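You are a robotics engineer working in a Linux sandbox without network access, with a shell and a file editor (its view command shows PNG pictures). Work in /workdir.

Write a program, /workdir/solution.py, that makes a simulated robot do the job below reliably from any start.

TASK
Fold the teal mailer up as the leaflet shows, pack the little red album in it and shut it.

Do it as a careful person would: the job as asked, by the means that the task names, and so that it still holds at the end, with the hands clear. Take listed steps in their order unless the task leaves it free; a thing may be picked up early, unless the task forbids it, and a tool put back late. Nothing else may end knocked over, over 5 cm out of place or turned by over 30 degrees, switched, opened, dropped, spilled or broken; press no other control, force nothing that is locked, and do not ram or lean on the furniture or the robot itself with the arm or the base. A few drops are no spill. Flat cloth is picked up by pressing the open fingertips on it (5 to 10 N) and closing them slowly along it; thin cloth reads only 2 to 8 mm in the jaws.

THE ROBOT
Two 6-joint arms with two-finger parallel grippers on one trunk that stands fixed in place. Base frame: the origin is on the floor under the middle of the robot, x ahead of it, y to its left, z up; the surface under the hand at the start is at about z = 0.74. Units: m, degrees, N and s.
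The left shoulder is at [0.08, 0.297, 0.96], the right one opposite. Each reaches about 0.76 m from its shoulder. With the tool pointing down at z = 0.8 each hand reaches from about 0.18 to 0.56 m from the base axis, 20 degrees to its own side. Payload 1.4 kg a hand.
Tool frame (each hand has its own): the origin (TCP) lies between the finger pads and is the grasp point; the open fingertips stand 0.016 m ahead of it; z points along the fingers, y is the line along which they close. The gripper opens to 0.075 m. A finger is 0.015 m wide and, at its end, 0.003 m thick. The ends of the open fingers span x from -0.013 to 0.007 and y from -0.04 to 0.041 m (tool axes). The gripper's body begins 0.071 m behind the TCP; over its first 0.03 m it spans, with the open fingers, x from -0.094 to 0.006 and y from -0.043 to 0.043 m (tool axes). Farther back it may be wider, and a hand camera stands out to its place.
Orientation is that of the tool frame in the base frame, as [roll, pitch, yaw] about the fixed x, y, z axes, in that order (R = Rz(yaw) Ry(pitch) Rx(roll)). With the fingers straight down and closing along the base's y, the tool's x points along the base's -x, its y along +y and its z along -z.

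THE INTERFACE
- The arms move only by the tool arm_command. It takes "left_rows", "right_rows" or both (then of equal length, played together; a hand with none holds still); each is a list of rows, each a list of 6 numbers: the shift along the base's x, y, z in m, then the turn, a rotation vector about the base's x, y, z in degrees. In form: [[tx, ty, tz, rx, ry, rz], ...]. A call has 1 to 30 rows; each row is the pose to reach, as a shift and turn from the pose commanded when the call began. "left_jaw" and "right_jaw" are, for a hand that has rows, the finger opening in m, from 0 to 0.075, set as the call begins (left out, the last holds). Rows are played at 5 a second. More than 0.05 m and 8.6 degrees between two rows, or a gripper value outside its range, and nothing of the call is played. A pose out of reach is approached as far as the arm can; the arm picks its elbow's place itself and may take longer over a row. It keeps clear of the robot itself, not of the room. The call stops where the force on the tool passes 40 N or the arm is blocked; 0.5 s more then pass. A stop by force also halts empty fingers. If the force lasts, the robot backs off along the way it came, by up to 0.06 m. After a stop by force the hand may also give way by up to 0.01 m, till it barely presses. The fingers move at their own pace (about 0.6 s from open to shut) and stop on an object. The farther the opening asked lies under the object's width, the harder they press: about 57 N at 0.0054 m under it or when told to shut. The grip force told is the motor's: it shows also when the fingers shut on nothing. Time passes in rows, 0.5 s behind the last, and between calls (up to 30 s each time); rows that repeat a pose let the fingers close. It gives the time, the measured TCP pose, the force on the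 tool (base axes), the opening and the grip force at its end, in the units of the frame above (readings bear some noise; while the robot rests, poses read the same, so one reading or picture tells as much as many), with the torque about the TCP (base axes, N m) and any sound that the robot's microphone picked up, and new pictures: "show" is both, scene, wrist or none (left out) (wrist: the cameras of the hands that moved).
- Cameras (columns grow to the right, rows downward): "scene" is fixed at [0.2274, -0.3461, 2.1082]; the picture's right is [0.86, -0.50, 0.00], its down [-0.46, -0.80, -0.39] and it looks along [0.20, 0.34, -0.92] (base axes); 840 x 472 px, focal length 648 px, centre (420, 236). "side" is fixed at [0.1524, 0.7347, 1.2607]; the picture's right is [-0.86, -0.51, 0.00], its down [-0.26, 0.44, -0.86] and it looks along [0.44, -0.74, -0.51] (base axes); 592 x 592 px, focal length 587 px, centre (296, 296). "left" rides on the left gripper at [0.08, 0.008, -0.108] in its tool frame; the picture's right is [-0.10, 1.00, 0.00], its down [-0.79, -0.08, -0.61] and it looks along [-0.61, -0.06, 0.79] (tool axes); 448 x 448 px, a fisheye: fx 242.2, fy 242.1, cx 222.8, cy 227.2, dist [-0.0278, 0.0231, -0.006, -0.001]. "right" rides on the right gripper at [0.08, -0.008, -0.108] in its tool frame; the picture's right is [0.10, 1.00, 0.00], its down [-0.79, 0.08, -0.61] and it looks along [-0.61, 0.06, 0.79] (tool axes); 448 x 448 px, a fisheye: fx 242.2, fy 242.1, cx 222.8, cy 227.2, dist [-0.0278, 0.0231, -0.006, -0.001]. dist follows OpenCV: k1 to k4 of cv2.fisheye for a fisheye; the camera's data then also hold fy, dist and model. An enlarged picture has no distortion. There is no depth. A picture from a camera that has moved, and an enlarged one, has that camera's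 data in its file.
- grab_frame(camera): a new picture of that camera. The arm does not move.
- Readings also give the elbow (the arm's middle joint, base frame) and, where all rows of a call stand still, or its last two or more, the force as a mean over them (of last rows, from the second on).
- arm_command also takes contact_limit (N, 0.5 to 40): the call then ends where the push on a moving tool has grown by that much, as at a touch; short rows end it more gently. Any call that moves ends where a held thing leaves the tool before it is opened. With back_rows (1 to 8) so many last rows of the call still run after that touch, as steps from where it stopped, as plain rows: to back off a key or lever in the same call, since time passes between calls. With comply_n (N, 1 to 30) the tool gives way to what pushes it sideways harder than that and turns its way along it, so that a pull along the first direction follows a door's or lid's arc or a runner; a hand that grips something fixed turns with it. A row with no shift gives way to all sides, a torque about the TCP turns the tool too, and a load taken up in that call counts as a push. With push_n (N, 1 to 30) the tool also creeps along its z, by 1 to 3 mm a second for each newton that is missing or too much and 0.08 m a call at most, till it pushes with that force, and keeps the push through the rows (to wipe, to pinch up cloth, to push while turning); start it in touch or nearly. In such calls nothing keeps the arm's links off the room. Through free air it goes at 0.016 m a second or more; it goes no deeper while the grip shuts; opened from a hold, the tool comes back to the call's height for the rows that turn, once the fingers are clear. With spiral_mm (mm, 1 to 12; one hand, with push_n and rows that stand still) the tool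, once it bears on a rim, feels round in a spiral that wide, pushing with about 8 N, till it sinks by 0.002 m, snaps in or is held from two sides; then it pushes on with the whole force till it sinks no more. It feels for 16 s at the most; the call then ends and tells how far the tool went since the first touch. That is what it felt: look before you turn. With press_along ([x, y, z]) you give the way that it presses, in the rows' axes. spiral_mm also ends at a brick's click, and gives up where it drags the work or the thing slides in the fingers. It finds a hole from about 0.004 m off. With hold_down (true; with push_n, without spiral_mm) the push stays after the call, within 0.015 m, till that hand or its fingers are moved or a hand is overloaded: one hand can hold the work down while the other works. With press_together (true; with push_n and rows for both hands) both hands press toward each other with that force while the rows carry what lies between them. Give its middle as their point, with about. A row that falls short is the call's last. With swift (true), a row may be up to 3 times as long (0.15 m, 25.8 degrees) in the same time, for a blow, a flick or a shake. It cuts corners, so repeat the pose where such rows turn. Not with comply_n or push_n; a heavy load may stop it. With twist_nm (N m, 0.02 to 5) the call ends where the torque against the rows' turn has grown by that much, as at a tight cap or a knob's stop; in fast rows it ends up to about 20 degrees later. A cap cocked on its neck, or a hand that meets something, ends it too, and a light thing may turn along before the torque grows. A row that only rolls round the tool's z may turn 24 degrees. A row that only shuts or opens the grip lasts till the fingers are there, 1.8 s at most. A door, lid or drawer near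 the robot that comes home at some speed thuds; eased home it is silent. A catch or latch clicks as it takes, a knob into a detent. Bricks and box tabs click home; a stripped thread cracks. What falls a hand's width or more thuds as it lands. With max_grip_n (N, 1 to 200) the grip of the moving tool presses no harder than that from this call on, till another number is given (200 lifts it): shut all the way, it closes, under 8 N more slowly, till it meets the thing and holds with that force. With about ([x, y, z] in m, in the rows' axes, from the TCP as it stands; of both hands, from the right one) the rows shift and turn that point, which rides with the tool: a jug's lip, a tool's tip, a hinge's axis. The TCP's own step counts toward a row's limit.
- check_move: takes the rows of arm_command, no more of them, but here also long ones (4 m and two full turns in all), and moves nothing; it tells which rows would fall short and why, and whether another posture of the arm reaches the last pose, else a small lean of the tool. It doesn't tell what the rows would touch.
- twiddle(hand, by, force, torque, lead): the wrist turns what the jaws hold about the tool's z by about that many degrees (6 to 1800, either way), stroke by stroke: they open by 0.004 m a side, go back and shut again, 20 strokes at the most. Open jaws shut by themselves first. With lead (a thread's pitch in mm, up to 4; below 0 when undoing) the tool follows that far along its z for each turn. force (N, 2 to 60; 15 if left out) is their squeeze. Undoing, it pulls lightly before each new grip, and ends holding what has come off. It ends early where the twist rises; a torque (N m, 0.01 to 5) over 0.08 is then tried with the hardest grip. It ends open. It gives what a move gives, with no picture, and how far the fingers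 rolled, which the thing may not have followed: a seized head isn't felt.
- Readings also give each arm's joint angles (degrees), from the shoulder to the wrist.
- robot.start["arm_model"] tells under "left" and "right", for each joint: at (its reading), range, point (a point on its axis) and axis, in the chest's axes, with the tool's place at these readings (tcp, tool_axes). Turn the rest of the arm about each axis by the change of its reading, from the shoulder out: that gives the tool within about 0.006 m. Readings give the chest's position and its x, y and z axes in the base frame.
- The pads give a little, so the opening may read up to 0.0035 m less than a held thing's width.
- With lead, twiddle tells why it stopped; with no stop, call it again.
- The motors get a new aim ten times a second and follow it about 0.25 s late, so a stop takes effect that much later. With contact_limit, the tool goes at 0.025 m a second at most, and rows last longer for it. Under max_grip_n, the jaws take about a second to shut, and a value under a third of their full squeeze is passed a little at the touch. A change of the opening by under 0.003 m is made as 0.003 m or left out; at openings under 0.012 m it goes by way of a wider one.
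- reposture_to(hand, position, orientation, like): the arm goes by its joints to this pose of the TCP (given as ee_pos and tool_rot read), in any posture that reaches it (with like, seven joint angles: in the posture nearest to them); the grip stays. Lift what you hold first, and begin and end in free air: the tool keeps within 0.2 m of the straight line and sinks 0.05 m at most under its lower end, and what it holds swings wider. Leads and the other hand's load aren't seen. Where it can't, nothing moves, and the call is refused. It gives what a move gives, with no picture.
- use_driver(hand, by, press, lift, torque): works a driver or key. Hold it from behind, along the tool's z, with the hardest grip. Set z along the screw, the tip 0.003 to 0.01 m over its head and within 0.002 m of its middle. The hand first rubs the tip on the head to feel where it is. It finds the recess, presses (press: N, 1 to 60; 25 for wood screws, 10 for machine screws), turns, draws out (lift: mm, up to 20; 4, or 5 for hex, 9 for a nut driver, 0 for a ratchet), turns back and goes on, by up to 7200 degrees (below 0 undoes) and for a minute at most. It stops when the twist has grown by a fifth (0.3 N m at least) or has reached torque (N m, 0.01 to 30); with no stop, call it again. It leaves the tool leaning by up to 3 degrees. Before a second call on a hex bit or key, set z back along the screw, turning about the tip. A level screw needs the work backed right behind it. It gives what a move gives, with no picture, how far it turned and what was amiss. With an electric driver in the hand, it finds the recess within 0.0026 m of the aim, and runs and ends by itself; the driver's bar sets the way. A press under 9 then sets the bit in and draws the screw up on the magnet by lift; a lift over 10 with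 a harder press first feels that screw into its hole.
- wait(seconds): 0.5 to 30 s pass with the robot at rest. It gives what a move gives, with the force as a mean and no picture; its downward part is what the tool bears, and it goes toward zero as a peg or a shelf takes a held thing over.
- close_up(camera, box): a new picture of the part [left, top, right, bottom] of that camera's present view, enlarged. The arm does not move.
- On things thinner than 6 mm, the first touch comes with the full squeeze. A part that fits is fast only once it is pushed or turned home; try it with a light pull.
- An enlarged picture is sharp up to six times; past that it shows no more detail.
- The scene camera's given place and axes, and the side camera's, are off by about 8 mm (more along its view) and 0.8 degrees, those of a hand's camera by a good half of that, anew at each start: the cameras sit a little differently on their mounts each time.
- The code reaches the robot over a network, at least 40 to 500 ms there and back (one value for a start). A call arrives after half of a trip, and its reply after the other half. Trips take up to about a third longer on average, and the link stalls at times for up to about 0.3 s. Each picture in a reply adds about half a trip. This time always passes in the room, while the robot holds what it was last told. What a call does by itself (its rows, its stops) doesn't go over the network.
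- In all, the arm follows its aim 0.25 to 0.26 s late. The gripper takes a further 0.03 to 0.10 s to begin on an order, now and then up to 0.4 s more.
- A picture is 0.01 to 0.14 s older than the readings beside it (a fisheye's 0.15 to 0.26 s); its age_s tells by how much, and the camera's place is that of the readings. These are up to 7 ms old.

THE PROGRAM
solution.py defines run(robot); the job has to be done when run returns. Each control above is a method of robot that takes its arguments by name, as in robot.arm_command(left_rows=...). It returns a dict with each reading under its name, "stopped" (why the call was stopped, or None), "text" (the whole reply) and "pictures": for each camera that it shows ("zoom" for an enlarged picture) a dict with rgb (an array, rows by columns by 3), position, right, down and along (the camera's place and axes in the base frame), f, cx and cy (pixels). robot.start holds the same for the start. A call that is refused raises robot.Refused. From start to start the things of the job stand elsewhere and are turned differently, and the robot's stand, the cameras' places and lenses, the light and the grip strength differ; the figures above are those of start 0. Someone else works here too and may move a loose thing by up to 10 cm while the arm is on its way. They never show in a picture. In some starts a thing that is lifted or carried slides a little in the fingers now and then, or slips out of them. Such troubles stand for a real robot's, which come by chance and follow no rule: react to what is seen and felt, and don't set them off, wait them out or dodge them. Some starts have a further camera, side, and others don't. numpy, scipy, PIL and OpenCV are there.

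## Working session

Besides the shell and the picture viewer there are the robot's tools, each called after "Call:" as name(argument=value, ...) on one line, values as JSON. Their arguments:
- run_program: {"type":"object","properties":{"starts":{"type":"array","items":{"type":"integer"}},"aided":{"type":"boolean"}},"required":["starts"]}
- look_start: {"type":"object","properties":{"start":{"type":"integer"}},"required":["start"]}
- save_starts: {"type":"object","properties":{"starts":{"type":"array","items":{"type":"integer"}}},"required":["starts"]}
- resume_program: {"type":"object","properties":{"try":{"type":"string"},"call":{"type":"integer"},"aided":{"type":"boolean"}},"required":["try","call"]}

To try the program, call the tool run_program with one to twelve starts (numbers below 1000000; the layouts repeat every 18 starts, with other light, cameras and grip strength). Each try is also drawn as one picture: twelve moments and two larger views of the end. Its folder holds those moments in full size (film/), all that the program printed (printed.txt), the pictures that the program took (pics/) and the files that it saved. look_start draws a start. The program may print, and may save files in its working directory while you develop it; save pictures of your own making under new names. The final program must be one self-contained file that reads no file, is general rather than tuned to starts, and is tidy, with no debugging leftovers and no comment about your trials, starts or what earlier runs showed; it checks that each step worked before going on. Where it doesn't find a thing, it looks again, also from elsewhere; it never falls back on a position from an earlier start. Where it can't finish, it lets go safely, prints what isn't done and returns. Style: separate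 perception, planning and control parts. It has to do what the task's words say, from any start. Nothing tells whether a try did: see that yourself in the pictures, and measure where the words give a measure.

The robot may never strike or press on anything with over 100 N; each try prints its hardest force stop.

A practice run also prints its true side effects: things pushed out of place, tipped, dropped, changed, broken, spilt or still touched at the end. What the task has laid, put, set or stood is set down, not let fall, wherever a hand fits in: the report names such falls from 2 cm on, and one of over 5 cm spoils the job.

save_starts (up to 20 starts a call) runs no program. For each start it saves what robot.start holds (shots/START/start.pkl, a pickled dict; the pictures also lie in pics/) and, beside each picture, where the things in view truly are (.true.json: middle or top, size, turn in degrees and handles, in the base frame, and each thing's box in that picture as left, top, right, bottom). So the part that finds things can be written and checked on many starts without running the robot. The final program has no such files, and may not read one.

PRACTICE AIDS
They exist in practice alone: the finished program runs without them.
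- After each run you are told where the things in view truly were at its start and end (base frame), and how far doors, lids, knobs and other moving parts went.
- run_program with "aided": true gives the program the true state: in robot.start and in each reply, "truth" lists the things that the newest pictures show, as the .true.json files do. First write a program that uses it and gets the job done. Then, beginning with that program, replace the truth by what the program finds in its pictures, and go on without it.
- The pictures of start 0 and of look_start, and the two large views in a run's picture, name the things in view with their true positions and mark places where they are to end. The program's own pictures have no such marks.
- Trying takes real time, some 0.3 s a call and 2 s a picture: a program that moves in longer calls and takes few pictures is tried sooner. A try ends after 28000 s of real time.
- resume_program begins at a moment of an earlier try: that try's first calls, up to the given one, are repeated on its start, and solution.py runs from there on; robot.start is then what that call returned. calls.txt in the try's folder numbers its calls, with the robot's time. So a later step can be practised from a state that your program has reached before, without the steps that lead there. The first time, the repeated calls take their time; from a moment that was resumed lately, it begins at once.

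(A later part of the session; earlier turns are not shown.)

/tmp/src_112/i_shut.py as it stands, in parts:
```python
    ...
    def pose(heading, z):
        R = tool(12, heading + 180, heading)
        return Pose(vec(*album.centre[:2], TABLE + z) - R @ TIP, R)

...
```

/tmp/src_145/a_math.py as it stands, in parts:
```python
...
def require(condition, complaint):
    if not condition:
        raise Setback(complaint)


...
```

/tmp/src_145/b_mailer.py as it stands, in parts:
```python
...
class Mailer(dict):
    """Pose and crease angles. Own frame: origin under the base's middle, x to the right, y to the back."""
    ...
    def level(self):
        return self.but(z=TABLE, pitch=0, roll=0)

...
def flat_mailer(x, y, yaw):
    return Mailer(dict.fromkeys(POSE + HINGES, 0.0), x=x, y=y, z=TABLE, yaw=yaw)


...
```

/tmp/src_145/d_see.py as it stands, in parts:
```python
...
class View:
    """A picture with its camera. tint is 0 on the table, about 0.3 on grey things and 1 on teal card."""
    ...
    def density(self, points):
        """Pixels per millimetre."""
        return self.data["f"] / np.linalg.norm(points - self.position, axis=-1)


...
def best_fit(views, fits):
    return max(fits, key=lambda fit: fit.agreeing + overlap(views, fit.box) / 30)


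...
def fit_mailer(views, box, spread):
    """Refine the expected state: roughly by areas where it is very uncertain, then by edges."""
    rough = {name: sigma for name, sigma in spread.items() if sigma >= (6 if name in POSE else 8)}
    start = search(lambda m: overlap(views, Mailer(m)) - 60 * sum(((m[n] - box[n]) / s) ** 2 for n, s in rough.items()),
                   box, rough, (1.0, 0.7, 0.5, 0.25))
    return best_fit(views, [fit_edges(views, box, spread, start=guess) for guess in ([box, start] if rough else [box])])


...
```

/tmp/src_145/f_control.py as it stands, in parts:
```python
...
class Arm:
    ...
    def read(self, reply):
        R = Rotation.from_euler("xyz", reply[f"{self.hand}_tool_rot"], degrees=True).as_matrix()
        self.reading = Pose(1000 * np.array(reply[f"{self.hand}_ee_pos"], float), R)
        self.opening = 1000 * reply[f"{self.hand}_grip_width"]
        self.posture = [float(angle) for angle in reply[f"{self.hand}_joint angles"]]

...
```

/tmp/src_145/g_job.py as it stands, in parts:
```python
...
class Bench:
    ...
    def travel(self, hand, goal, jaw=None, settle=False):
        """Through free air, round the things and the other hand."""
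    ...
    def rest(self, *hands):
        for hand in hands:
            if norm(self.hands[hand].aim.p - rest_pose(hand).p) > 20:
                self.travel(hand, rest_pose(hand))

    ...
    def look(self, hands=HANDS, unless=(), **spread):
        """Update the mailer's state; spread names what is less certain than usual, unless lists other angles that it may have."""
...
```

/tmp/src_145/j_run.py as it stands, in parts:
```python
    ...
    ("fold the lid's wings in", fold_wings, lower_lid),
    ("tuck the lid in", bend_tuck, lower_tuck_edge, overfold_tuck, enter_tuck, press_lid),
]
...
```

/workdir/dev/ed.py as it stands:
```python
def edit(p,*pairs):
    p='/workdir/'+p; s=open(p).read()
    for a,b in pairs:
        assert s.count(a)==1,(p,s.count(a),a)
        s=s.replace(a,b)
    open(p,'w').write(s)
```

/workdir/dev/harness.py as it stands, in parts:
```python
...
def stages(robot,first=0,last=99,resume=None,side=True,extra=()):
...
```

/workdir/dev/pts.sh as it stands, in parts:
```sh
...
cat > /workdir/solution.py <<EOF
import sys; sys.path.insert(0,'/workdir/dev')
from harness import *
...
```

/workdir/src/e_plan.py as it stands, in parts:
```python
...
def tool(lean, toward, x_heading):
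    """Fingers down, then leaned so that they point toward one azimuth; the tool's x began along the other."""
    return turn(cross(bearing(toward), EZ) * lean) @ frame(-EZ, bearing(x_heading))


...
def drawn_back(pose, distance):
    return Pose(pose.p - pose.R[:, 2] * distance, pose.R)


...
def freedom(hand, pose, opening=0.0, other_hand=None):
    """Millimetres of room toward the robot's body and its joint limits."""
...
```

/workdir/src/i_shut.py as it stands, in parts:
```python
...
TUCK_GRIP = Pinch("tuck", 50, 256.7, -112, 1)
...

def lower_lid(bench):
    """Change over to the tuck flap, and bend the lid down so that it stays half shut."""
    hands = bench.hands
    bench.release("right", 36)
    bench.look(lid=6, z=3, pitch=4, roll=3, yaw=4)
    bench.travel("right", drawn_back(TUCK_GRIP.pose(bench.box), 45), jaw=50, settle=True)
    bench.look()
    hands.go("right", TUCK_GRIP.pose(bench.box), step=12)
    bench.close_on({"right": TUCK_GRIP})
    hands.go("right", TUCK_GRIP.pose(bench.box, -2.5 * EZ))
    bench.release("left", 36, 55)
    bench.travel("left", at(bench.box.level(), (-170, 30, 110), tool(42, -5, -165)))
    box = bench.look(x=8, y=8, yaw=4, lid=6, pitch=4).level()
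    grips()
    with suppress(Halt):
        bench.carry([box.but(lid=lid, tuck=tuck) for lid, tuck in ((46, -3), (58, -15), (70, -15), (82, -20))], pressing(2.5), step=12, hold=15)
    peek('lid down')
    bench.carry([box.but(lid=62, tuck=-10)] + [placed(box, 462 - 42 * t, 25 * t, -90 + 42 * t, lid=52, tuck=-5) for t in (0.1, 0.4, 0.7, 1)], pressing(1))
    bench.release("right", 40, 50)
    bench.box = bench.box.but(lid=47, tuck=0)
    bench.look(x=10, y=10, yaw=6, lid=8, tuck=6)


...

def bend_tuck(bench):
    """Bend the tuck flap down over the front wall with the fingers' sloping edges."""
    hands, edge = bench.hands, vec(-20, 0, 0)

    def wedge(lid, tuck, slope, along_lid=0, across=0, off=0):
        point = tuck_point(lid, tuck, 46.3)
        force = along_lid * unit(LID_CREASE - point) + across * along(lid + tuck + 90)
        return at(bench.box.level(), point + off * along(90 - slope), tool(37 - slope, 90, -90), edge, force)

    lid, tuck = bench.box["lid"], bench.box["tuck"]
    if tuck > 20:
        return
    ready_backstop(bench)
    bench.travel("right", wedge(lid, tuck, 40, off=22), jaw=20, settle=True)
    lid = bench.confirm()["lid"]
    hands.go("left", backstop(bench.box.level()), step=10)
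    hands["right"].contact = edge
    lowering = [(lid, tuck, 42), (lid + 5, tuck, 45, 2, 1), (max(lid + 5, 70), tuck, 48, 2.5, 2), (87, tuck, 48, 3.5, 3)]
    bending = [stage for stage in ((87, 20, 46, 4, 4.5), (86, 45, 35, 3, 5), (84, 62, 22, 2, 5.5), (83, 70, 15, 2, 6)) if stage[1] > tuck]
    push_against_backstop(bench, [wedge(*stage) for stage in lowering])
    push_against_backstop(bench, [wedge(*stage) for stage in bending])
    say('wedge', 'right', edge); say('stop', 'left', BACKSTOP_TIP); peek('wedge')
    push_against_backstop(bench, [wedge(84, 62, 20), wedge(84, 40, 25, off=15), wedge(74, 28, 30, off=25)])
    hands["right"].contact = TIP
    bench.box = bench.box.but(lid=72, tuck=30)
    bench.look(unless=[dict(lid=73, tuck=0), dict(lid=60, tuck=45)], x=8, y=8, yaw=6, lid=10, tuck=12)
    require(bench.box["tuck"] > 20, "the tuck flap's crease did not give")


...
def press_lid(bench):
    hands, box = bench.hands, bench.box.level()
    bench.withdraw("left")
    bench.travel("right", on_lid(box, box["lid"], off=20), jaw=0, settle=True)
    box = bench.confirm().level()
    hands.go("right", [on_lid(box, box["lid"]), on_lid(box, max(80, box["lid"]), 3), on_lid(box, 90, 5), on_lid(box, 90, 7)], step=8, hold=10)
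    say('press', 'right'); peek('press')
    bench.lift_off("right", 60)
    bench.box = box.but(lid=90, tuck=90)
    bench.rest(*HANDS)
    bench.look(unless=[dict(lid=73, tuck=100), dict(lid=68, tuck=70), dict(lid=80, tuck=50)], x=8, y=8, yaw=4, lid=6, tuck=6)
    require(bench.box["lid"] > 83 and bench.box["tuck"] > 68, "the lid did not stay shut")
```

```bash
cd /workdir; cat src/a_math.py src/b_mailer.py; sed -n 235,340p src/d_see.py; ls dev
```

```text
import re
from collections import namedtuple
from contextlib import suppress
from functools import partial

import cv2
import numpy as np
from scipy.optimize import least_squares
from scipy.spatial import cKDTree
from scipy.spatial.transform import Rotation

EX, EY, EZ = np.eye(3)
ZERO = np.zeros(3)
TABLE = 740.0


class Setback(Exception):
    """A step did not work out."""


class Halt(Setback):
    """A move ended early, but without a knock."""


def require(condition, complaint):
    if not condition:
        raise Setback(complaint)


def cos(deg):
    return np.cos(np.radians(deg))


def sin(deg):
    return np.sin(np.radians(deg))


def vec(*values):
    return np.array(values, float)


def norm(v):
    return float(np.sqrt(np.dot(v, v)))


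def unit(v):
    return np.asarray(v, float) / norm(v)


def cross(a, b):
    return vec(a[1] * b[2] - a[2] * b[1], a[2] * b[0] - a[0] * b[2], a[0] * b[1] - a[1] * b[0])


def azimuth(v):
    return np.degrees(np.arctan2(v[1], v[0]))


def bearing(deg):
    return vec(cos(deg), sin(deg), 0)


def wrap(deg, period=360):
    return (deg + period / 2) % period - period / 2


def turn(v):
    """Rotation matrix of a rotation vector in degrees."""
    return cv2.Rodrigues(np.radians(np.asarray(v, float)))[0]


def turn_of(R):
    return Rotation.from_matrix(R).as_rotvec(degrees=True)


def frame(z, x_hint):
    z = unit(z)
    x = unit(x_hint - z * (z @ x_hint))
    return np.array([x, cross(z, x), z]).T
from a_math import *

CARD = 3.0


def arc(cx, cy, radius, start, end, n=6):
    return [(cx + radius * cos(a), cy + radius * sin(a)) for a in np.linspace(start, end, n)]


def blank():
    """Panels of the flat blank: parent, a point of the crease, the way out from it, outline."""
    panels = {
        "base": (None, None, None, [(-93.2, -59), (93.2, -59), (93.2, 59), (-93.2, 59)]),
        "front": ("base", (0, -59), -EY, [(-90, -59), (-90, -111.3), *arc(0, -111.3, 10, 180, 0), (90, -111.3), (90, -59)]),
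        "back": ("base", (0, 59), EY, [(-90, 59), (90, 59), (90, 112.3), (-90, 112.3)]),
        "lid": ("back", (0, 112.3), EY, [(-82, 112.3), (82, 112.3), (82, 226.7), (-82, 226.7)]),
        "tuck": ("lid", (0, 226.7), EY, [(-77.5, 226.7), (77.5, 226.7), *arc(57.5, 253, 20, 0, 90), *arc(-57.5, 253, 20, 90, 180)]),
    }
    ear = [(89.9, 61.5), (141, 61.5), (145, 65), (145, 93), (120, 108), (89.9, 109.5)]
    inner = [(153.1, 56), (204.5, 53)]
    halves = {
        "front ear": ("front", 89.9, [(x, -y) for x, y in ear]),
        "back ear": ("back", 89.9, ear),
        "wing": ("lid", 82, [(82, 115), (95, 119.5), (110, 135), (126, 165), (126, 204), (82, 219)]),
        "outer": ("base", 93.2, [(93.2, -59.5), (146.4, -59.5), (146.4, 59.5), (93.2, 59.5)]),
        "top": ("outer", 146.4, [(146.4, -56.3), (153.1, -56.3), (153.1, 56.3), (146.4, 56.3)]),
        "inner": ("top", 153.1, inner + [(x, -y) for x, y in inner[::-1]]),
    }
    for side, k in (("left", -1), ("right", 1)):
        for name, (parent, crease, outline) in halves.items():
            parent = parent if parent in panels else f"{side} {parent}"
            panels[f"{side} {name}"] = (parent, (k * crease, 0), k * EX, [(k * x, y) for x, y in outline])
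    return panels


PANELS = blank()
HINGES = list(PANELS)[1:]
POSE = ["x", "y", "z", "yaw", "pitch", "roll"]


def paint_blank():
    """Panel number of each square millimetre of the flat blank, -1 beside it."""
    image = np.full((500, 500), -1, "i2")
    for i, (*_, outline) in enumerate(PANELS.values()):
        cv2.fillPoly(image, [np.round((np.array(outline) + BLANK_ORIGIN) * 8).astype("i4")], i, shift=3)
    return image


BLANK_ORIGIN = vec(250, 170)
BLANK = paint_blank()


def panel_at(points):
    cell = np.clip(np.nan_to_num(points[..., :2]) + BLANK_ORIGIN + 0.5, 0, 499).astype(int)
    return BLANK[cell[..., 1], cell[..., 0]]


class Rim:
    """Points along all outlines in the flat blank."""

    def __init__(self, step=4.0):
        rows = []
        for i, (*_, outline) in enumerate(PANELS.values()):
            corners = np.array(outline, float)
            if cv2.contourArea(corners.astype("f4"), True) < 0:
                corners = corners[::-1]
            for a, b in zip(corners, np.roll(corners, -1, 0)):
                n, d = int(np.ceil(norm(b - a) / step)), unit(b - a)
                rows += [(*(a + (b - a) * t / n), CARD / 2, d[1], -d[0], 0, i, t) for t in range(n)]
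        rows = np.array(rows)
        self.point, self.normal, self.panel = rows[:, :3], rows[:, 3:6], rows[:, 6].astype(int)
        self.corner = rows[:, 7] == 0
        beyond = panel_at(self.point + 1.5 * self.normal)
        parent = np.array([-9] + [list(PANELS).index(PANELS[name][0]) for name in HINGES])
        self.cut = (beyond < 0) | ((parent[beyond] != self.panel) & (parent[self.panel] != beyond))


RIM = Rim()


class Mailer(dict):
    """Pose and crease angles. Own frame: origin under the base's middle, x to the right, y to the back."""

    def but(self, changes=(), **more):
        return Mailer({**self, **dict(changes), **more})

    def toward(self, other, share):
        return Mailer({name: value + (other[name] - value) * share for name, value in self.items()})

    def level(self):
        return self.but(z=TABLE, pitch=0, roll=0)

    def tipped(self, pivot, **angles):
        """With another pitch or roll, turned about a point of the base."""
        box = self.but(angles)
        return box.but(zip("xyz", self.origin + (self.axes - box.axes) @ pivot))

    @property
    def origin(self):
        return vec(self["x"], self["y"], self["z"])

    @property
    def axes(self):
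        return turn(EZ * self["yaw"]) @ turn([self["pitch"], self["roll"], 0])

    def own(self, point):
        return (point - self.origin) @ self.axes

    def spot(self, panel, x, y, z=CARD / 2):
        """Where a point of the flat blank is now, in the mailer's own frame."""
        R, t = self.frames()[panel]
        return self.own(R @ vec(x, y, z) + t)

    def frames(self):
        """Rotation and shift that carry each panel from the flat blank into the base frame."""
        frames = {"base": (self.axes, self.origin)}
        for name in HINGES:
            parent, point, out, _ = PANELS[name]
            (Rp, tp), pivot, R = frames[parent], vec(*point, CARD / 2), turn(cross(out, EZ) * self[name])
            frames[name] = (Rp @ R, tp + Rp @ (pivot - R @ pivot))
        return frames

    def stacked(self):
        R, t = zip(*self.frames().values())
        return np.array(R), np.array(t)

    def cloud(self):
        grid = np.mgrid[-210:210:6, -115:275:6, 1.5:2].reshape(3, -1).T
        grid = grid[panel_at(grid) >= 0]
        points, panel = np.vstack([grid, RIM.point]), np.r_[panel_at(grid), RIM.panel]
        R, t = self.stacked()
        return np.einsum("nij,nj->ni", R[panel], points) + t[panel]


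def flat_mailer(x, y, yaw):
    return Mailer(dict.fromkeys(POSE + HINGES, 0.0), x=x, y=y, z=TABLE, yaw=yaw)


ALBUM_SIZE = vec(56, 90, 22)
Album = namedtuple("Album", "centre yaw")


def album_corners(album):
    """The four upper corners, then the four lower ones."""
    signs = np.array([(x, y, z) for z in (1, -1) for x, y in ((1, 1), (-1, 1), (-1, -1), (1, -1))])
    return (signs * ALBUM_SIZE / 2) @ turn(EZ * album.yaw).T + album.centre
    return Mailer(search(lambda m: overlap(views, Mailer(m)), box, dict(x=30, y=30, yaw=12), (1, 1, 0.5, 0.5, 0.25, 0.12)))


def top_view(view, image, height, step, outside=0):
    """The picture laid onto a level plane; rows run along x from 0, columns along y from -600."""
    grid = np.mgrid[0:1000:step, -600:600:step, height:height + 1][..., 0].transpose(1, 2, 0)
    return sample(image, view.project(grid), outside)


def find_flat_mailer(views, step=5):
    """Best place of the flat blank on the table, and the share of it that is seen as teal."""
    seen = np.clip(sum(top_view(v, (v.tint > TEAL).astype("f4") - (v.tint < WOOD), TABLE + CARD, step) for v in views), -1, 1)
    found = []
    for yaw in range(-250, 110, 4):
        outline = rim_points(flat_mailer(0, 0, yaw).stacked())[:, 1::-1] / step + 60
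        shape = painted(by_panel(outline), (121, 121)).astype("f4")
        _, best, _, (column, row) = cv2.minMaxLoc(cv2.filter2D(seen, -1, shape / shape.sum(), borderType=cv2.BORDER_CONSTANT))
        found.append((best, row * step, column * step - 600, yaw))
    share, x, y, yaw = max(found)
    return flat_mailer(x, y, yaw), share


def find_album(views, floor=TABLE):
    """The album lying flat at that height, or None."""
    reds = [view.red() for view in views]
    top = floor + ALBUM_SIZE[2]
    candidates = []
    for view, red in zip(views, reds):
        seen = cv2.morphologyEx(top_view(view, red, top, 2), cv2.MORPH_CLOSE, np.ones((5, 5)))
        for contour in cv2.findContours(seen, cv2.RETR_EXTERNAL, cv2.CHAIN_APPROX_SIMPLE)[0]:
            (column, row), (a, b), angle = cv2.minAreaRect(contour)
            if 15 < min(a, b) and max(a, b) < 70:
                candidates.append((cv2.contourArea(contour), dict(x=2 * row, y=2 * column - 600, yaw=-angle + (90 if a < b else 0))))
    if not candidates:
        return None
    guesses = [guess for _, guess in sorted(candidates, key=lambda candidate: -candidate[0])[:3]]

    def album(values):
        return Album(vec(values["x"], values["y"], top - ALBUM_SIZE[2] / 2), values["yaw"])

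    def patch(view, red, values):
        """Red around the album's place, with the print on its cover filled in."""
        near = painted([view.project(album(values).centre + 90 * np.array([bearing(a) for a in range(0, 360, 30)]))], view.size)
        points = cv2.findNonZero(red & near)
        return np.zeros_like(red) if points is None else painted([cv2.convexHull(points)[:, 0]], view.size)

    def score(values, patches):
        total = 0
        for view, red in zip(views, patches):
            corners = view.project(album_corners(album(values))).astype("f4")
            cover, body = painted([corners[:4]], view.size) > 0, painted([cv2.convexHull(corners)[:, 0]], view.size) > 0
            bare = cover & (red == 0) & (view.tint < WOOD)
            total += (int(red[body].sum()) + 0.2 * int(red[cover].sum()) - int(bare.sum())) / view.density(album(guesses[0]).centre) ** 2
        return total

    results = []
    for guess in guesses:
        patches = [patch(view, red, guess) for view, red in zip(views, reds)]
        values = search(lambda v: score(v, patches), guess, dict(x=6, y=6, yaw=10), (1, 0.5, 0.25, 0.12, 0.06))
        results.append((score(values, patches), values))
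    merit, values = max(results, key=lambda result: result[0])
    return album(values) if merit > 2500 else None


Sighting = namedtuple("Sighting", "reading travel nominal position axes weight")


def sight_camera(view, box):
    """Where the camera truly is, judged by the flat mailer, with the weight of that finding; None if it is not seen."""
    fit = fit_edges([view], box, {}, (12, 4), (35, 35, 25, 25, 15, 15, 8, 8, 5, 3, 3))
    if fit.agreeing < 90:
        return None
    view.move(fit.offsets[0])
    covariance = np.linalg.inv(fit.information) + np.diag(np.repeat([0.4, 0.07], 3) ** 2)
    return view.position, view.axes, np.linalg.cholesky(np.linalg.inv(covariance)).T


def solve_arm_errors(sightings, box):
    """Errors of both arms, and the mailer's place, that explain the sightings of each hand's camera."""
    def placed(x):
        return box.but(x=box["x"] + x[0], y=box["y"] + x[1], yaw=box["yaw"] + x[2])

    def errors(x):
        return {hand: ArmErrors(hand, ArmErrors.USUAL + values) for hand, values in zip(HANDS, np.split(x[3:], 2))}

    def misfit(x):
        moved, rows = placed(x), []
        R = box.axes @ moved.axes.T
        for hand, arm in errors(x).items():
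            for s in sightings[hand]:
                position, axes = arm.true_camera(*s.nominal, s.reading, s.travel)
                shift = R @ (position - moved.origin) + box.origin - s.position
                rows.append(s.weight @ np.r_[shift @ s.axes, turn_of(s.axes.T @ R @ axes)])
        return np.r_[np.concatenate(rows), x / np.r_[20, 20, 3, ArmErrors.SPREAD, ArmErrors.SPREAD]]

    solution = least_squares(misfit, np.zeros(37), loss="soft_l1", f_scale=2.0, max_nfev=12, ftol=1e-3)
    return errors(solution.x), placed(solution.x), float(np.median(np.abs(solution.fun)))
__pycache__
build.py
depth.py
dry.py
ed.py
f.py
harness.py
mont.py
n.py
n.sh
o.sh
old
points.txt
probe2.py
probe_fit.py
pts.sh
res.sh
resume.txt
show.sh
t.sh
t1.py
t10.py
t11.py
t12.py
t13.py
t2.py
t3.py
t4.py
t5.py
t6.py
t7.py
t8.py
t9.py
u.sh
```

```bash
cd /workdir; head -30 dev/t13.py; cat dev/build.py; ls runs | awk -F_ '{print $1}' | uniq | tail -30 | tr '\n' ' '; df -h /workdir | tail -1
```

```text
import sys,pickle,glob; sys.path.insert(0,'src')
import d_see; from d_see import *
from scipy.optimize import least_squares
for r,n in (('132_start319',410),('132_start319',416),('132_start313',412),('132_start313',429),('132_start313',435),('132_start313',77),('122_start115',421),('132_start317',450),('132_start315',411)):
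    V,a,t,off=pickle.load(open(f'runs/{r}/album_{n:04d}.pkl','rb')); d,p,ax=V[1]
    v=View(dict(d,rgb=cv2.imdecode(d['rgb'],1))); A=find_album([v],*a)
    T=np.array(t['centre'][:2])*1000+off[:2]
    C=frame(vec(-0.61,0.06,0.79),vec(0.10,1,0)); R=v.axes@C.T; pose=Pose(v.position-R@vec(80,-8,-108),R)
    print(r,n,'nominal',v.position.round(),'corr',(p-v.position).round(),turn_of(ax@v.axes.T).round(1),'err nominal',(A.centre[:2]-T).round(),'q',joints('right',pose).round(),'age',d.get('age_s'))
#!/usr/bin/env python3
"""build.py [out] : one self-contained file from src/"""
import re,sys,ast
HEAD='''"""Folds a mailer box from its flat blank, packs an album in it and shuts it.

Lengths are in millimetres, angles in degrees and forces in newtons.

The parts, each of which uses only those before it:
    models       the mailer, the album and the arms
    perception   finds the things, the crease angles and the arms' errors in pictures
    planning     poses, grips and ways
    control      moves the arms and takes pictures
    the job      its steps, each with its check, and the retries
"""
'''
PARTS=[('a_math',None),('b_mailer','Models'),('c_arm',None),('d_see','Perception'),('e_plan','Planning'),('f_control','Control'),('g_job','The job: getting ready'),('h_fold','The job: folding the walls'),('i_shut','The job: packing and shutting'),('j_run','The job: order of the steps')]
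DEBUG=re.compile(r'\s*(say|note|mark|peek|grips|seen)\(')
out=HEAD
for name,title in PARTS:
    L=[l for l in open(f'/workdir/src/{name}.py').read().split('\n') if not re.match(r'from [a-j]_\w+ import \*',l) and not DEBUG.match(l)]
    body='\n'.join(L).strip('\n')
    if title: out+='\n\n# '+'-'*100+f'\n# {title}\n# '+'-'*100+'\n\n'+('\n' if body.startswith(('def','class')) else '')
    elif name=='a_math': out+='\n'
    else: out+='\n\n'
    out+=body+'\n'
tree=ast.parse(out)
assert not re.search(r'(?<![\w.])(say|note|mark|peek|grips|seen)\(',out)
open(sys.argv[1] if len(sys.argv)>1 else '/workdir/solution.py','w').write(out)
names=[n.name for n in ast.walk(tree) if isinstance(n,(ast.FunctionDef,ast.ClassDef))]+[t.id for n in tree.body if isinstance(n,ast.Assign) for x in n.targets for t in ast.walk(x) if isinstance(t,ast.Name)]
print(out.count('\n'),'lines; longest',max(map(len,out.split('\n'))),'; unused:',[n for n in names if len(re.findall(rf'\b{n}\b',out))<2 and not n.startswith('__') and n!='run'])
117 118 119 120 121 122 123 124 125 126 127 128 129 130 131 132 133 134 135 136 137 138 139 140 141 142 143 144 145 146 /dev/vda        252G   22G   61G  26% /
```

View /workdir/runs/145_start328/look_0587.jpg

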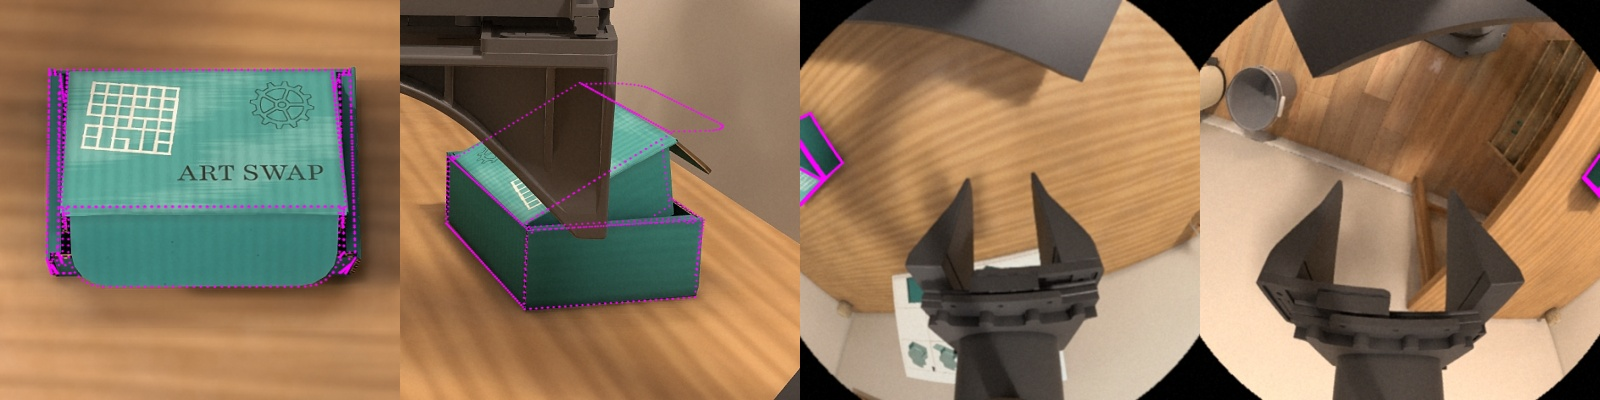

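```bash
cd /workdir; cat > dev/t14.py <<'EOF'
import sys,pickle,glob,re,time; sys.path.insert(0,'/workdir/src')
from j_run import *
LOCKED={f'{s} {n}' for s in HANDS for n in ("outer","top","inner","front ear","back ear")}
def load(path,side=True):
    V,box,spread,m,T,off,c0=pickle.load(open(path,'rb')); views=[]
    for i,(d,p,ax) in enumerate(V):
        if not side and len(V)==4 and i==1: continue
        v=View(dict(d,rgb=cv2.imdecode(d['rgb'],1))); v.position,v.axes=p,ax; v.scale=max(v.density(Mailer(box).origin),1.2); views.append(v)
    return views,Mailer(box),spread,Mailer(m),T
def grid(views,box,lids=(36,50,64,78,90),tucks=(0,35,70,100)):
    spread=dict(x=8,y=8,z=0.7,yaw=4,pitch=0.7,roll=0.7,**{n:2.5 for n in HINGES if n not in LOCKED}); spread.update(lid=7,tuck=14)
    return best_fit(views,[fit_mailer(views,box.but(lid=l,tuck=t),spread) for l in lids for t in tucks])
if __name__=='__main__':
  for a in sys.argv[1:]:
    r,ns=a.split(':')
    for n in ns.split(','):
      out=''
      for side in (True,False):
        views,box,spread,m,T=load(f'/workdir/runs/{r}/look_{int(n):04d}.pkl',side)
        t=time.time(); f=grid(views,m.level()); 
        out+=f" | {len(views)}v lid {f.box['lid']:.0f} tuck {f.box['tuck']:.0f} n{f.agreeing} {time.time()-t:.0f}s"
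      print(r,n,'true',T.get('lid',{}).get('now'),T.get('tuck flap',{}).get('now'),out,flush=True)
EOF
python dev/t14.py 145_start328:515,525,534,544,553,587,593,600,609,635,643,652,694,722,730,739
```

```text
145_start328 515 true 35.9 -0.4  | 4v lid 34 tuck -6 n523 7s | 3v lid 33 tuck -3 n481 6s
145_start328 525 true 34.4 -1.5  | 4v lid 34 tuck 0 n696 7s | 3v lid 32 tuck 2 n484 6s
145_start328 534 true 52.2 -4.1  | 4v lid 52 tuck -5 n706 8s | 3v lid 52 tuck -6 n593 6s
145_start328 544 true 52.2 -4.1  | 4v lid 53 tuck -9 n571 7s | 3v lid 53 tuck -7 n415 6s
145_start328 553 true 73.8 27.5  | 4v lid 74 tuck 32 n437 7s | 3v lid 76 tuck 36 n346 6s
145_start328 587 true 63.1 66.1  | 4v lid 71 tuck -13 n427 7s | 3v lid 64 tuck 66 n359 5s
145_start328 593 true 63.1 66.1  | 4v lid 62 tuck 67 n471 7s | 3v lid 62 tuck 63 n379 6s
145_start328 600 true 75.3 66.1  | 4v lid 102 tuck -64 n396 7s | 3v lid 71 tuck 65 n366 6s
145_start328 609 true 78.4 66.0  | 4v lid 78 tuck 64 n445 7s | 3v lid 80 tuck 65 n329 5s
145_start328 635 true None 62.7  | 4v lid 43 tuck 61 n388 7s | 3v lid 94 tuck 81 n382 5s
145_start328 643 true 42.5 62.7  | 4v lid 41 tuck 66 n452 7s | 3v lid 44 tuck 78 n400 5s
145_start328 652 true 77.5 66.0  | 4v lid 78 tuck 65 n431 7s | 3v lid 79 tuck 122 n373 6s
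145_start328 694 true 47.4 72.8  | 4v lid 45 tuck 74 n561 7s | 3v lid 46 tuck 77 n425 6s
145_start328 722 true 70.9 102.0  | 4v lid 68 tuck 102 n480 7s | 3v lid 66 tuck 104 n424 6s
145_start328 730 true 70.9 102.0  | 4v lid 71 tuck 101 n449 7s | 3v lid 65 tuck 102 n351 5s
145_start328 739 true None 88.3  | 4v lid 90 tuck 100 n407 6s | 3v lid 73 tuck 100 n283 5s
```

```bash
cd /workdir; python - <<'EOF'
import cv2,numpy as np
a=[cv2.imread(f'runs/145_start328/look_{n:04d}.jpg') for n in (534,652,739)]
cv2.imwrite('/tmp/m.jpg',cv2.resize(np.vstack(a),None,fx=0.8,fy=0.8))
EOF
```

```text
(no output)
```

View /tmp/m.jpg

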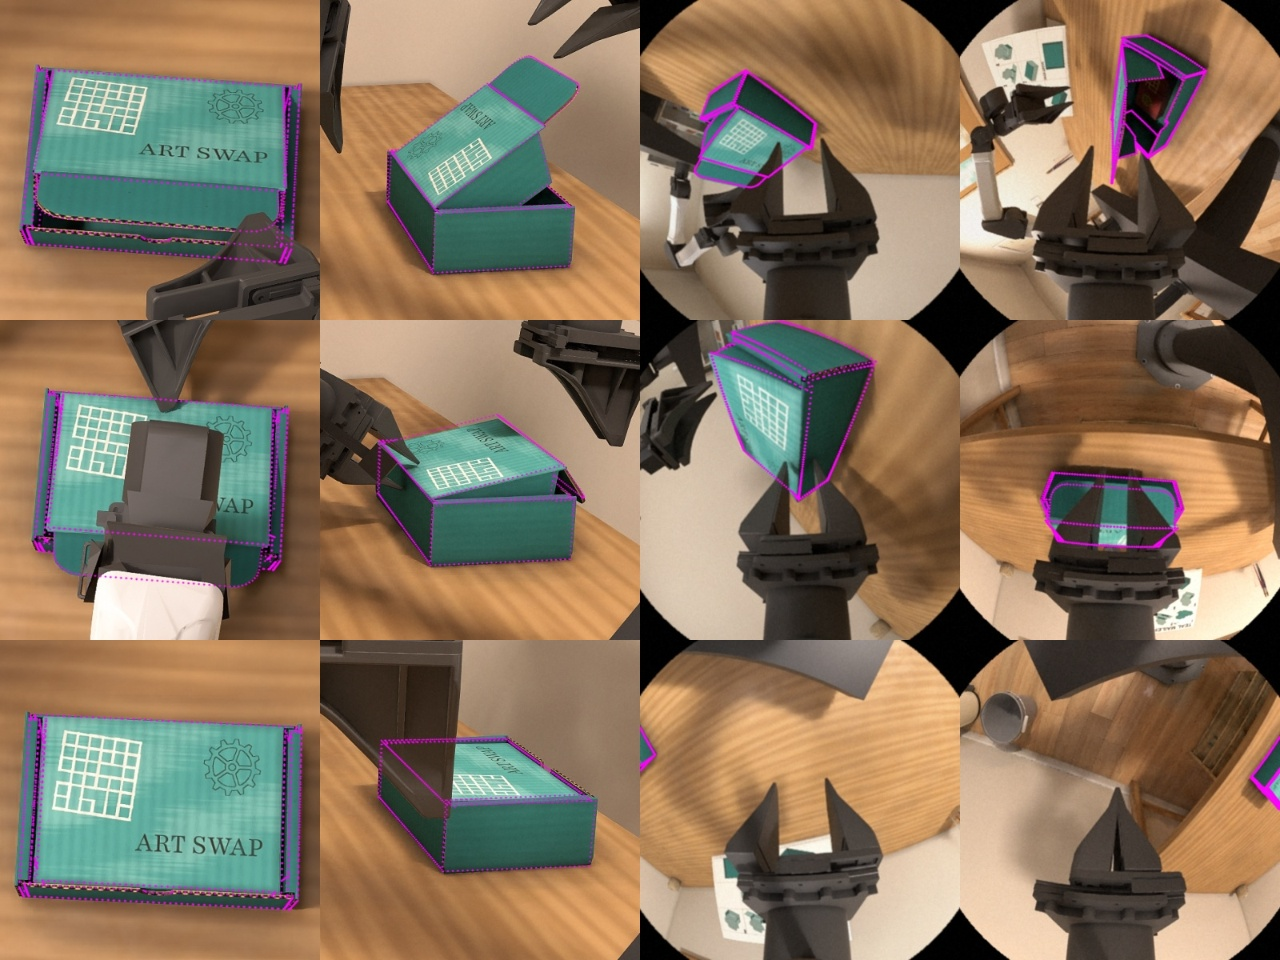

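```bash
cd /workdir; python - <<'EOF'
import sys; sys.path.insert(0,'/workdir/dev')
from ed import edit
edit('src/i_shut.py',
("""def lower_lid(bench):
""","""def lookout(hand, box):
    \"\"\"A pose clear of the lid's swing from which the hand's camera sees the lid from the side.\"\"\"
    if hand == "left":
        return at(box.level(), (-170, 30, 110), tool(42, -5, -165))
    return drawn_back(TUCK_GRIP.pose(box.level().but(back=90, lid=56, tuck=0)), 70)


def lower_lid(bench):
"""),
("""bench.travel("left", at(bench.box.level(), (-170, 30, 110), tool(42, -5, -165)))""","""bench.travel("left", lookout("left", bench.box))"""),
("""def bend_tuck(bench):
""","""def inspect_lid(bench, guesses):
    for hand in HANDS:
        bench.travel(hand, lookout(hand, bench.box), jaw=75)
    return bench.look(unless=[dict(lid=lid, tuck=tuck) for lid, tuck in guesses], x=8, y=8, yaw=6, lid=7, tuck=12)


def size_up_lid(bench):
    \"\"\"After a setback, lid and tuck flap may stand anyhow.\"\"\"
    if bench.attempt:
        inspect_lid(bench, [(lid, tuck) for lid in (36, 50, 64, 76) for tuck in (0, 35, 70, 100)] + [(90, 90)])


def bend_tuck(bench):
"""),
("""    bench.box = box.but(lid=90, tuck=90)
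    bench.rest(*HANDS)
    bench.look(unless=[dict(lid=73, tuck=100), dict(lid=68, tuck=70), dict(lid=80, tuck=50)], x=8, y=8, yaw=4, lid=6, tuck=6)
    require(bench.box["lid"] > 83 and bench.box["tuck"] > 68, "the lid did not stay shut")
""","""    bench.box = box.but(lid=90, tuck=90)
    box = inspect_lid(bench, [(73, 100), (68, 70), (80, 50)])
    require(box["lid"] > 84 and box["tuck"] > 68, "the lid did not stay shut")
"""))
edit('src/j_run.py',('("tuck the lid in", bend_tuck,','("tuck the lid in", size_up_lid, bend_tuck,'))
EOF
cat > /tmp/t3.py <<'EOF'
import sys; sys.path.insert(0,'/workdir/src')
from j_run import *
for dx,dy,dyaw in ((0,0,0),(50,0,0),(0,50,0),(-50,0,0),(0,-50,0),(0,0,15),(0,0,-15),(50,50,10)):
    b=flat_mailer(420+dx,25+dy,-48+dyaw)
    print(dx,dy,dyaw,[round(freedom(h,lookout(h,b),75)) for h in HANDS])
EOF
python /tmp/t3.py
cat > solution.py <<'EOF'
import sys; sys.path.insert(0,'/workdir/dev')
from harness import *
def first(b):
    b.attempt=1; size_up_lid(b); b.attempt=0
def run(robot):
    for p in "145_start328:587 145_start328:635 145_start328:722".split():
        r,n=p.split(':'); R=(r,int(n))
        line=open(f'/workdir/runs/{r}/calls.txt').read().split('\n')[int(n)-1].split()
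        if abs(float(line[1])-robot.start['time'])<0.3: return stages(robot,10,99,resume=R,side=False,extra=[('x',first)])
EOF
```

```text
0 0 0 [54, 46]
50 0 0 [104, 34]
0 50 0 [54, 78]
-50 0 0 [6, 61]
0 -50 0 [54, -1]
0 0 15 [4, -65]
0 0 -15 [125, 67]
50 50 10 [65, 5]
```

Call:
resume_program(try="145_start328", call=587, aided=true)

```text
start 328: the program ran to its end; ended at 959 s after 92 calls; force stops 0; side effects: none; picture: runs/147_start328/film.png
truly, at the start (base frame, m): teal mailer middle [0.316, 0.151, 0.741], turned -67.0 degrees; little red album middle [0.632, -0.11, 0.751], turned 34.0 degrees; teal mailer inside top [0.319, 0.152, 0.743], turned -67.0 degrees; teal mailer left outer wall middle [0.27, 0.261, 0.741], turned to -0.0 degrees (shut 90.0, open 0.0); teal mailer left wall top middle [0.258, 0.289, 0.741], turned to 0.0 degrees (shut 90.0, open 0.0); teal mailer left back ear middle [0.349, 0.29, 0.741], turned to 0.0 degrees (shut 90.0, open 0.0); teal mailer left inner wall middle [0.247, 0.316, 0.741], turned to 0.0 degrees (shut 90.0, open 0.0); teal mailer left front ear middle [0.193, 0.225, 0.741], turned to -0.0 degrees (shut 90.0, open 0.0); teal mailer back wall middle [0.395, 0.183, 0.741], turned to -0.0 degrees (shut 90.0, open 0.0); teal mailer left lid wing middle [0.435, 0.31, 0.741], turned to 0.0 degrees (shut 90.0, open 0.0); teal mailer front wall middle [0.237, 0.118, 0.741], turned to 0.0 degrees (shut 90.0, open 0.0); teal mailer lid middle [0.472, 0.216, 0.741], turned to -0.0 degrees (shut 90.0, open 0.0); teal mailer right outer wall middle [0.362, 0.04, 0.741], turned to -0.0 degrees (shut 90.0, open 0.0); teal mailer right back ear middle [0.438, 0.076, 0.741], turned to 0.0 degrees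 (shut 90.0, open 0.0); teal mailer tuck flap middle [0.546, 0.246, 0.741], turned to -0.0 degrees (shut 90.0, open 0.0); teal mailer right front ear middle [0.282, 0.011, 0.741], turned to -0.0 degrees (shut 90.0, open 0.0)
truly, at the end (base frame, m): teal mailer middle [0.426, 0.024, 0.741], turned -43.0 degrees; little red album middle [0.44, 0.022, 0.754], turned 47.0 degrees; teal mailer inside top [0.429, 0.027, 0.743], turned -43.0 degrees; teal mailer left back ear middle [0.382, 0.109, 0.766], turned to 89.5 degrees (shut 90.0, open 0.0); teal mailer left wall top middle [0.36, 0.085, 0.794], turned to 91.8 degrees (shut 90.0, open 0.0); teal mailer left outer wall middle [0.357, 0.088, 0.768], turned to 89.5 degrees (shut 90.0, open 0.0); teal mailer left inner wall middle [0.363, 0.083, 0.768], turned to 87.5 degrees (shut 90.0, open 0.0); teal mailer left lid wing middle [0.366, 0.08, 0.773], turned to 88.8 degrees (shut 90.0, open 0.0); teal mailer left front ear middle [0.337, 0.061, 0.767], turned to 89.5 degrees (shut 90.0, open 0.0); teal mailer back wall middle [0.466, 0.067, 0.768], turned to 91.0 degrees (shut 90.0, open 0.0); teal mailer right front ear middle [0.47, -0.061, 0.767], turned to 89.5 degrees (shut 90.0, open 0.0); teal mailer front wall middle [0.386, -0.019, 0.768], turned to 89.5 degrees (shut 90.0, open 0.0); mailer leaflet middle [0.675, 0.475, 0.873], turned -49.0 degrees; teal mailer lid middle [0.427, 0.025, 0.792], turned to 91.3 degrees (shut 90.0, open 0.0); teal mailer tuck flap middle [0.388, -0.017, 0.767], turned to 88.2 degrees (shut 90.0, open 0.0); teal mailer right wall top middle [0.493, -0.037, 0.794], turned to 92.3 degrees (shut 90.0, open 0.0)
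truly, parts that move: teal mailer left outer wall turns from 90 (shut) to 0 (open) degrees: -0 at the start, -0.1 to 90.5 on the way, 89.5 at the end; teal mailer left wall top turns from 90 (shut) to 0 (open) degrees: 0 at the start, 0 to 95.4 on the way, 91.8 at the end; teal mailer left back ear turns from 90 (shut) to 0 (open) degrees: 0 at the start, -8.7 to 157.8 on the way, 89.5 at the end; teal mailer left inner wall turns from 90 (shut) to 0 (open) degrees: 0 at the start, -1 to 110.1 on the way, 87.5 at the end; teal mailer left front ear turns from 90 (shut) to 0 (open) degrees: -0 at the start, -13.1 to 142.7 on the way, 89.5 at the end; teal mailer back wall turns from 90 (shut) to 0 (open) degrees: -0 at the start, -0 to 140.1 on the way, 91 at the end; teal mailer left lid wing turns from 90 (shut) to 0 (open) degrees: 0 at the start, -3.5 to 94.9 on the way, 88.8 at the end; teal mailer front wall turns from 90 (shut) to 0 (open) degrees: 0 at the start, 0 to 140.9 on the way, 89.5 at the end
```

Call:
resume_program(try="145_start328", call=635, aided=true)

```text
start 328: the program ran to its end; ended at 1041 s after 107 calls; force stops 0; side effects: none; picture: runs/148_start328/film.png
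truly, at the start (base frame, m): teal mailer middle [0.316, 0.151, 0.741], turned -67.0 degrees; little red album middle [0.632, -0.11, 0.751], turned 34.0 degrees; teal mailer inside top [0.319, 0.152, 0.743], turned -67.0 degrees; teal mailer left outer wall middle [0.27, 0.261, 0.741], turned to -0.0 degrees (shut 90.0, open 0.0); teal mailer left wall top middle [0.258, 0.289, 0.741], turned to 0.0 degrees (shut 90.0, open 0.0); teal mailer left back ear middle [0.349, 0.29, 0.741], turned to 0.0 degrees (shut 90.0, open 0.0); teal mailer left inner wall middle [0.247, 0.316, 0.741], turned to 0.0 degrees (shut 90.0, open 0.0); teal mailer left front ear middle [0.193, 0.225, 0.741], turned to -0.0 degrees (shut 90.0, open 0.0); teal mailer back wall middle [0.395, 0.183, 0.741], turned to -0.0 degrees (shut 90.0, open 0.0); teal mailer left lid wing middle [0.435, 0.31, 0.741], turned to 0.0 degrees (shut 90.0, open 0.0); teal mailer front wall middle [0.237, 0.118, 0.741], turned to 0.0 degrees (shut 90.0, open 0.0); teal mailer lid middle [0.472, 0.216, 0.741], turned to -0.0 degrees (shut 90.0, open 0.0); teal mailer right outer wall middle [0.362, 0.04, 0.741], turned to -0.0 degrees (shut 90.0, open 0.0); teal mailer right back ear middle [0.438, 0.076, 0.741], turned to 0.0 degrees (shut 90.0, open 0.0); teal mailer tuck flap middle [0.546, 0.246, 0.741], turned to -0.0 degrees (shut 90.0, open 0.0); teal mailer right front ear middle [0.282, 0.011, 0.741], turned to -0.0 degrees (shut 90.0, open 0.0)
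truly, at the end (base frame, m): teal mailer middle [0.409, -0.024, 0.741], turned -49.0 degrees; teal mailer inside top [0.412, -0.022, 0.743], turned -49.0 degrees; teal mailer right front ear middle [0.444, -0.114, 0.767], turned to 89.5 degrees (shut 90.0, open 0.0); teal mailer front wall middle [0.365, -0.063, 0.768], turned to 89.5 degrees (shut 90.0, open 0.0); teal mailer tuck flap middle [0.367, -0.061, 0.767], turned to 88.2 degrees (shut 90.0, open 0.0); teal mailer left wall top middle [0.35, 0.044, 0.794], turned to 91.6 degrees (shut 90.0, open 0.0); teal mailer right wall top middle [0.469, -0.092, 0.794], turned to 92.1 degrees (shut 90.0, open 0.0); teal mailer left outer wall middle [0.348, 0.046, 0.768], turned to 89.5 degrees (shut 90.0, open 0.0); teal mailer left inner wall middle [0.352, 0.041, 0.768], turned to 87.7 degrees (shut 90.0, open 0.0); teal mailer right outer wall middle [0.471, -0.095, 0.768], turned to 89.5 degrees (shut 90.0, open 0.0); teal mailer left lid wing middle [0.355, 0.038, 0.773], turned to 88.8 degrees (shut 90.0, open 0.0); teal mailer right lid wing middle [0.463, -0.086, 0.773], turned to 88.8 degrees (shut 90.0, open 0.0); teal mailer right inner wall middle [0.466, -0.089, 0.768], turned to 87.1 degrees (shut 90.0, open 0.0); teal mailer left front ear middle [0.325, 0.022, 0.767], turned to 89.5 degrees (shut 90.0, open 0.0); teal mailer lid middle [0.41, -0.024, 0.792], turned to 91.3 degrees (shut 90.0, open 0.0); mailer leaflet middle [0.675, 0.475, 0.873], turned -49.0 degrees
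truly, parts that move: teal mailer left outer wall turns from 90 (shut) to 0 (open) degrees: -0 at the start, -0 to 89.5 on the way, 89.5 at the end; teal mailer left wall top turns from 90 (shut) to 0 (open) degrees: 0 at the start, 0 to 91.9 on the way, 91.6 at the end; teal mailer left back ear turns from 90 (shut) to 0 (open) degrees: 0 at the start, 0 to 89.5 on the way, 89.5 at the end; teal mailer left inner wall turns from 90 (shut) to 0 (open) degrees: 0 at the start, 0 to 87.7 on the way, 87.7 at the end; teal mailer left front ear turns from 90 (shut) to 0 (open) degrees: -0 at the start, -0 to 89.5 on the way, 89.5 at the end; teal mailer back wall turns from 90 (shut) to 0 (open) degrees: -0 at the start, -0 to 91.4 on the way, 91 at the end; teal mailer left lid wing turns from 90 (shut) to 0 (open) degrees: 0 at the start, 0 to 88.8 on the way, 88.8 at the end; teal mailer front wall turns from 90 (shut) to 0 (open) degrees: 0 at the start, 0 to 91.5 on the way, 89.5 at the end
```

```bash
cd /workdir; for r in 147 148; do grep -v "astride\|stop l\|want" runs/${r}_*/notes.txt | cut -c1-150; done
```

```text
  [592] look [429  33] -44 z-0 p1 r1 n511 b2 | dxy=[1 3] dyaw=0 tilt=0 lw=88 l=63 t=66 f=91(-3) rw=88 ri=87(+3)
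=== first done at call 592
  [600] look [429  28] -44 z0 p1 r-1 n314 b2 | dxy=[ 1 -2] dyaw=1 tilt=0 lw=88 l=63 b=91(-3) t=66 f=91(-4) rw=88 ri=87(+3)
  [609] look [425  23] -44 z6 p-6 r-1 n325 b2 | dxy=[-1 -3] dyaw=0 tilt=0 lw=88 l=63(+4) b=91 t=92 f=91(-4) rw=88 ri=87(+3)
  [614] look [426  24] -44 z7 p-3 r-0 n277 b3 | dxy=[ 0 -1] dyaw=0 tilt=0 lw=88 l=59 b=91(+3) t=112(+5) f=91 rw=88 ri=87(+3)
  [619] look [426  24] -44 z5 p-1 r-1 n285 b4 | dxy=[ 0 -1] dyaw=0 tilt=0 lw=88 l=58 b=91 t=124 f=91 rw=88 ri=87(+3)
  [631] look [427  24] -44 z2 p1 r-0 n451 b2 | dxy=[2 0] dyaw=1 tilt=0 lw=87 l=49 b=91 t=73(+5) f=90(-4) rw=87(+3) ri=87(+3)
=== overfold_tuck done at call 631
  [635] look [428  24] -44 z4 p1 r-0 n458 b2 | dxy=[3 0] dyaw=1 tilt=0 lw=87 l=49 b=91 t=73(+5) rw=87(+5) ri=87(+3)
  [638] flap r [ -1 -40  88] e=[-1  2  2] F=[ 0 -5  1] w=46.2
  [652] open r [  1 -67  59] e=[2 3 3] F=[ 0 -3  1] w=58.0
  [653] peek open:  lw=88 l=73 b=91 t=101 f=90 rw=88 ri=87
  [657] look [429  23] -43 z0 p1 r-1 n401 b3 | dxy=[5 2] dyaw=1 tilt=0 lw=88 l=73(-5) b=91(+3) t=101 f=90 rw=88(+5) ri=87(+3)
=== enter_tuck done at call 657
  [664] look [429  21] -42 z-0 p1 r-3 n401 b3 | dxy=[5 0] dyaw=1 tilt=0 lw=88 l=73 b=91 t=101 f=90 rw=88(+5) ri=87(+3)
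  [665] press r [  0 -38  52] e=[-2 -3 -5] F=[0 1 9] w=0.0
  [666] peek press:  lw=89 l=91 b=91 t=88 f=90 rw=89 ri=87
  [672] look [425  24] -42 z1 p0 r-0 n739 b2 | dxy=[1 3] dyaw=1 tilt=0 lw=89 t=88(-3) f=90 rw=89(+4) ri=87(+3)
=== press_lid done at call 672
  [640] look [411 -19] -50 z0 p1 r0 n563 b5 | dxy=[1 3] dyaw=1 tilt=0 t=63 lw=86 f=91 rw=86(-3) l=42 b=91 ri=87(+3)
=== first done at call 640
  [645] look [412 -20] -49 z1 p1 r1 n373 b3 | dxy=[2 2] dyaw=1 tilt=0 t=63 lw=86 f=91 rw=86(+3) l=42 b=91 ri=87(+3)
  [646] press r [  0 -29  93] e=[ 1 -3 -2] F=[0 3 1] w=0.0
  [647] peek press:  t=63 lw=88 f=91 rw=88 l=67 b=91 ri=87
  [651] look [411 -23] -49 z0 p0 r0 n392 b2 | dxy=[1 0] dyaw=1 tilt=0 t=63 lw=88 f=91 rw=88 l=67 b=91 ri=87(+3)
=== lower_tuck_edge done at call 651
  [659] look [410 -26] -50 z2 p0 r-1 n334 b2 | dxy=[ 0 -3] dyaw=1 tilt=0 t=63 lw=88 f=91 rw=88(+3) l=67 b=91(-4) ri=87(+3)
  [667] look [406 -29] -49 z5 p-5 r-1 n313 b3 | dxy=[-1 -4] dyaw=0 tilt=0 t=89 lw=88 f=91 rw=88(+4) l=61(+5) b=91 ri=87(+3)
  [672] look [407 -28] -49 z7 p-4 r-1 n276 b4 | dxy=[ 0 -2] dyaw=0 tilt=0 t=106(+4) lw=88 f=91 rw=88(+4) l=58(+3) b=91 ri=87(+3)
  [677] look [410 -26] -49 z6 p2 r-0 n289 b3 | dxy=[2 0] dyaw=1 tilt=0 t=123(-8) lw=88 f=91(+3) rw=88(+5) l=54(-3) b=91(+3) ri=87(+3)
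  [689] look [410 -28] -49 z2 p1 r-0 n404 b2 | dxy=[ 3 -1] dyaw=0 tilt=0 t=74(+3) lw=87 f=91 rw=87(+6) l=48 b=91 ri=87(+3)
=== overfold_tuck done at call 689
  [696] look [410 -28] -49 z3 p1 r-0 n422 b2 | dxy=[ 4 -1] dyaw=0 tilt=0 t=74(+4) lw=87 f=90 rw=87(+7) l=48 b=91 ri=87(+3)
  [700] flap r [  3 -38  88] e=[2 3 2] F=[ 0 -5  1] w=46.2
  [714] open r [  3 -63  61] e=[1 4 4] F=[-1 -3  1] w=58.0
  [715] peek open:  t=101 lw=88 f=90 rw=88 l=73 b=90
  [719] look [411 -28] -49 z1 p1 r-1 n426 b3 | dxy=[ 5 -1] dyaw=0 tilt=0 t=101 lw=88 f=90 rw=88(+6) l=73(-4) b=90
=== enter_tuck done at call 719
  [727] look [412 -27] -49 z1 p2 r-2 n314 b3 | dxy=[ 5 -1] dyaw=1 tilt=0 t=101 lw=88 f=90 rw=88(+6) l=73 b=90
  [728] press r [  2 -39  51] e=[ 0 -4 -5] F=[0 2 8] w=0.0
  [729] peek press:  t=88 lw=89 f=90 rw=89 l=91 b=91
  [735] look [408 -27] -49 z1 p-0 r-0 n661 b4 | dxy=[1 0] dyaw=1 tilt=0 t=88(-7) lw=89 f=90 rw=89(+6) l=91 b=91
=== press_lid done at call 735
```

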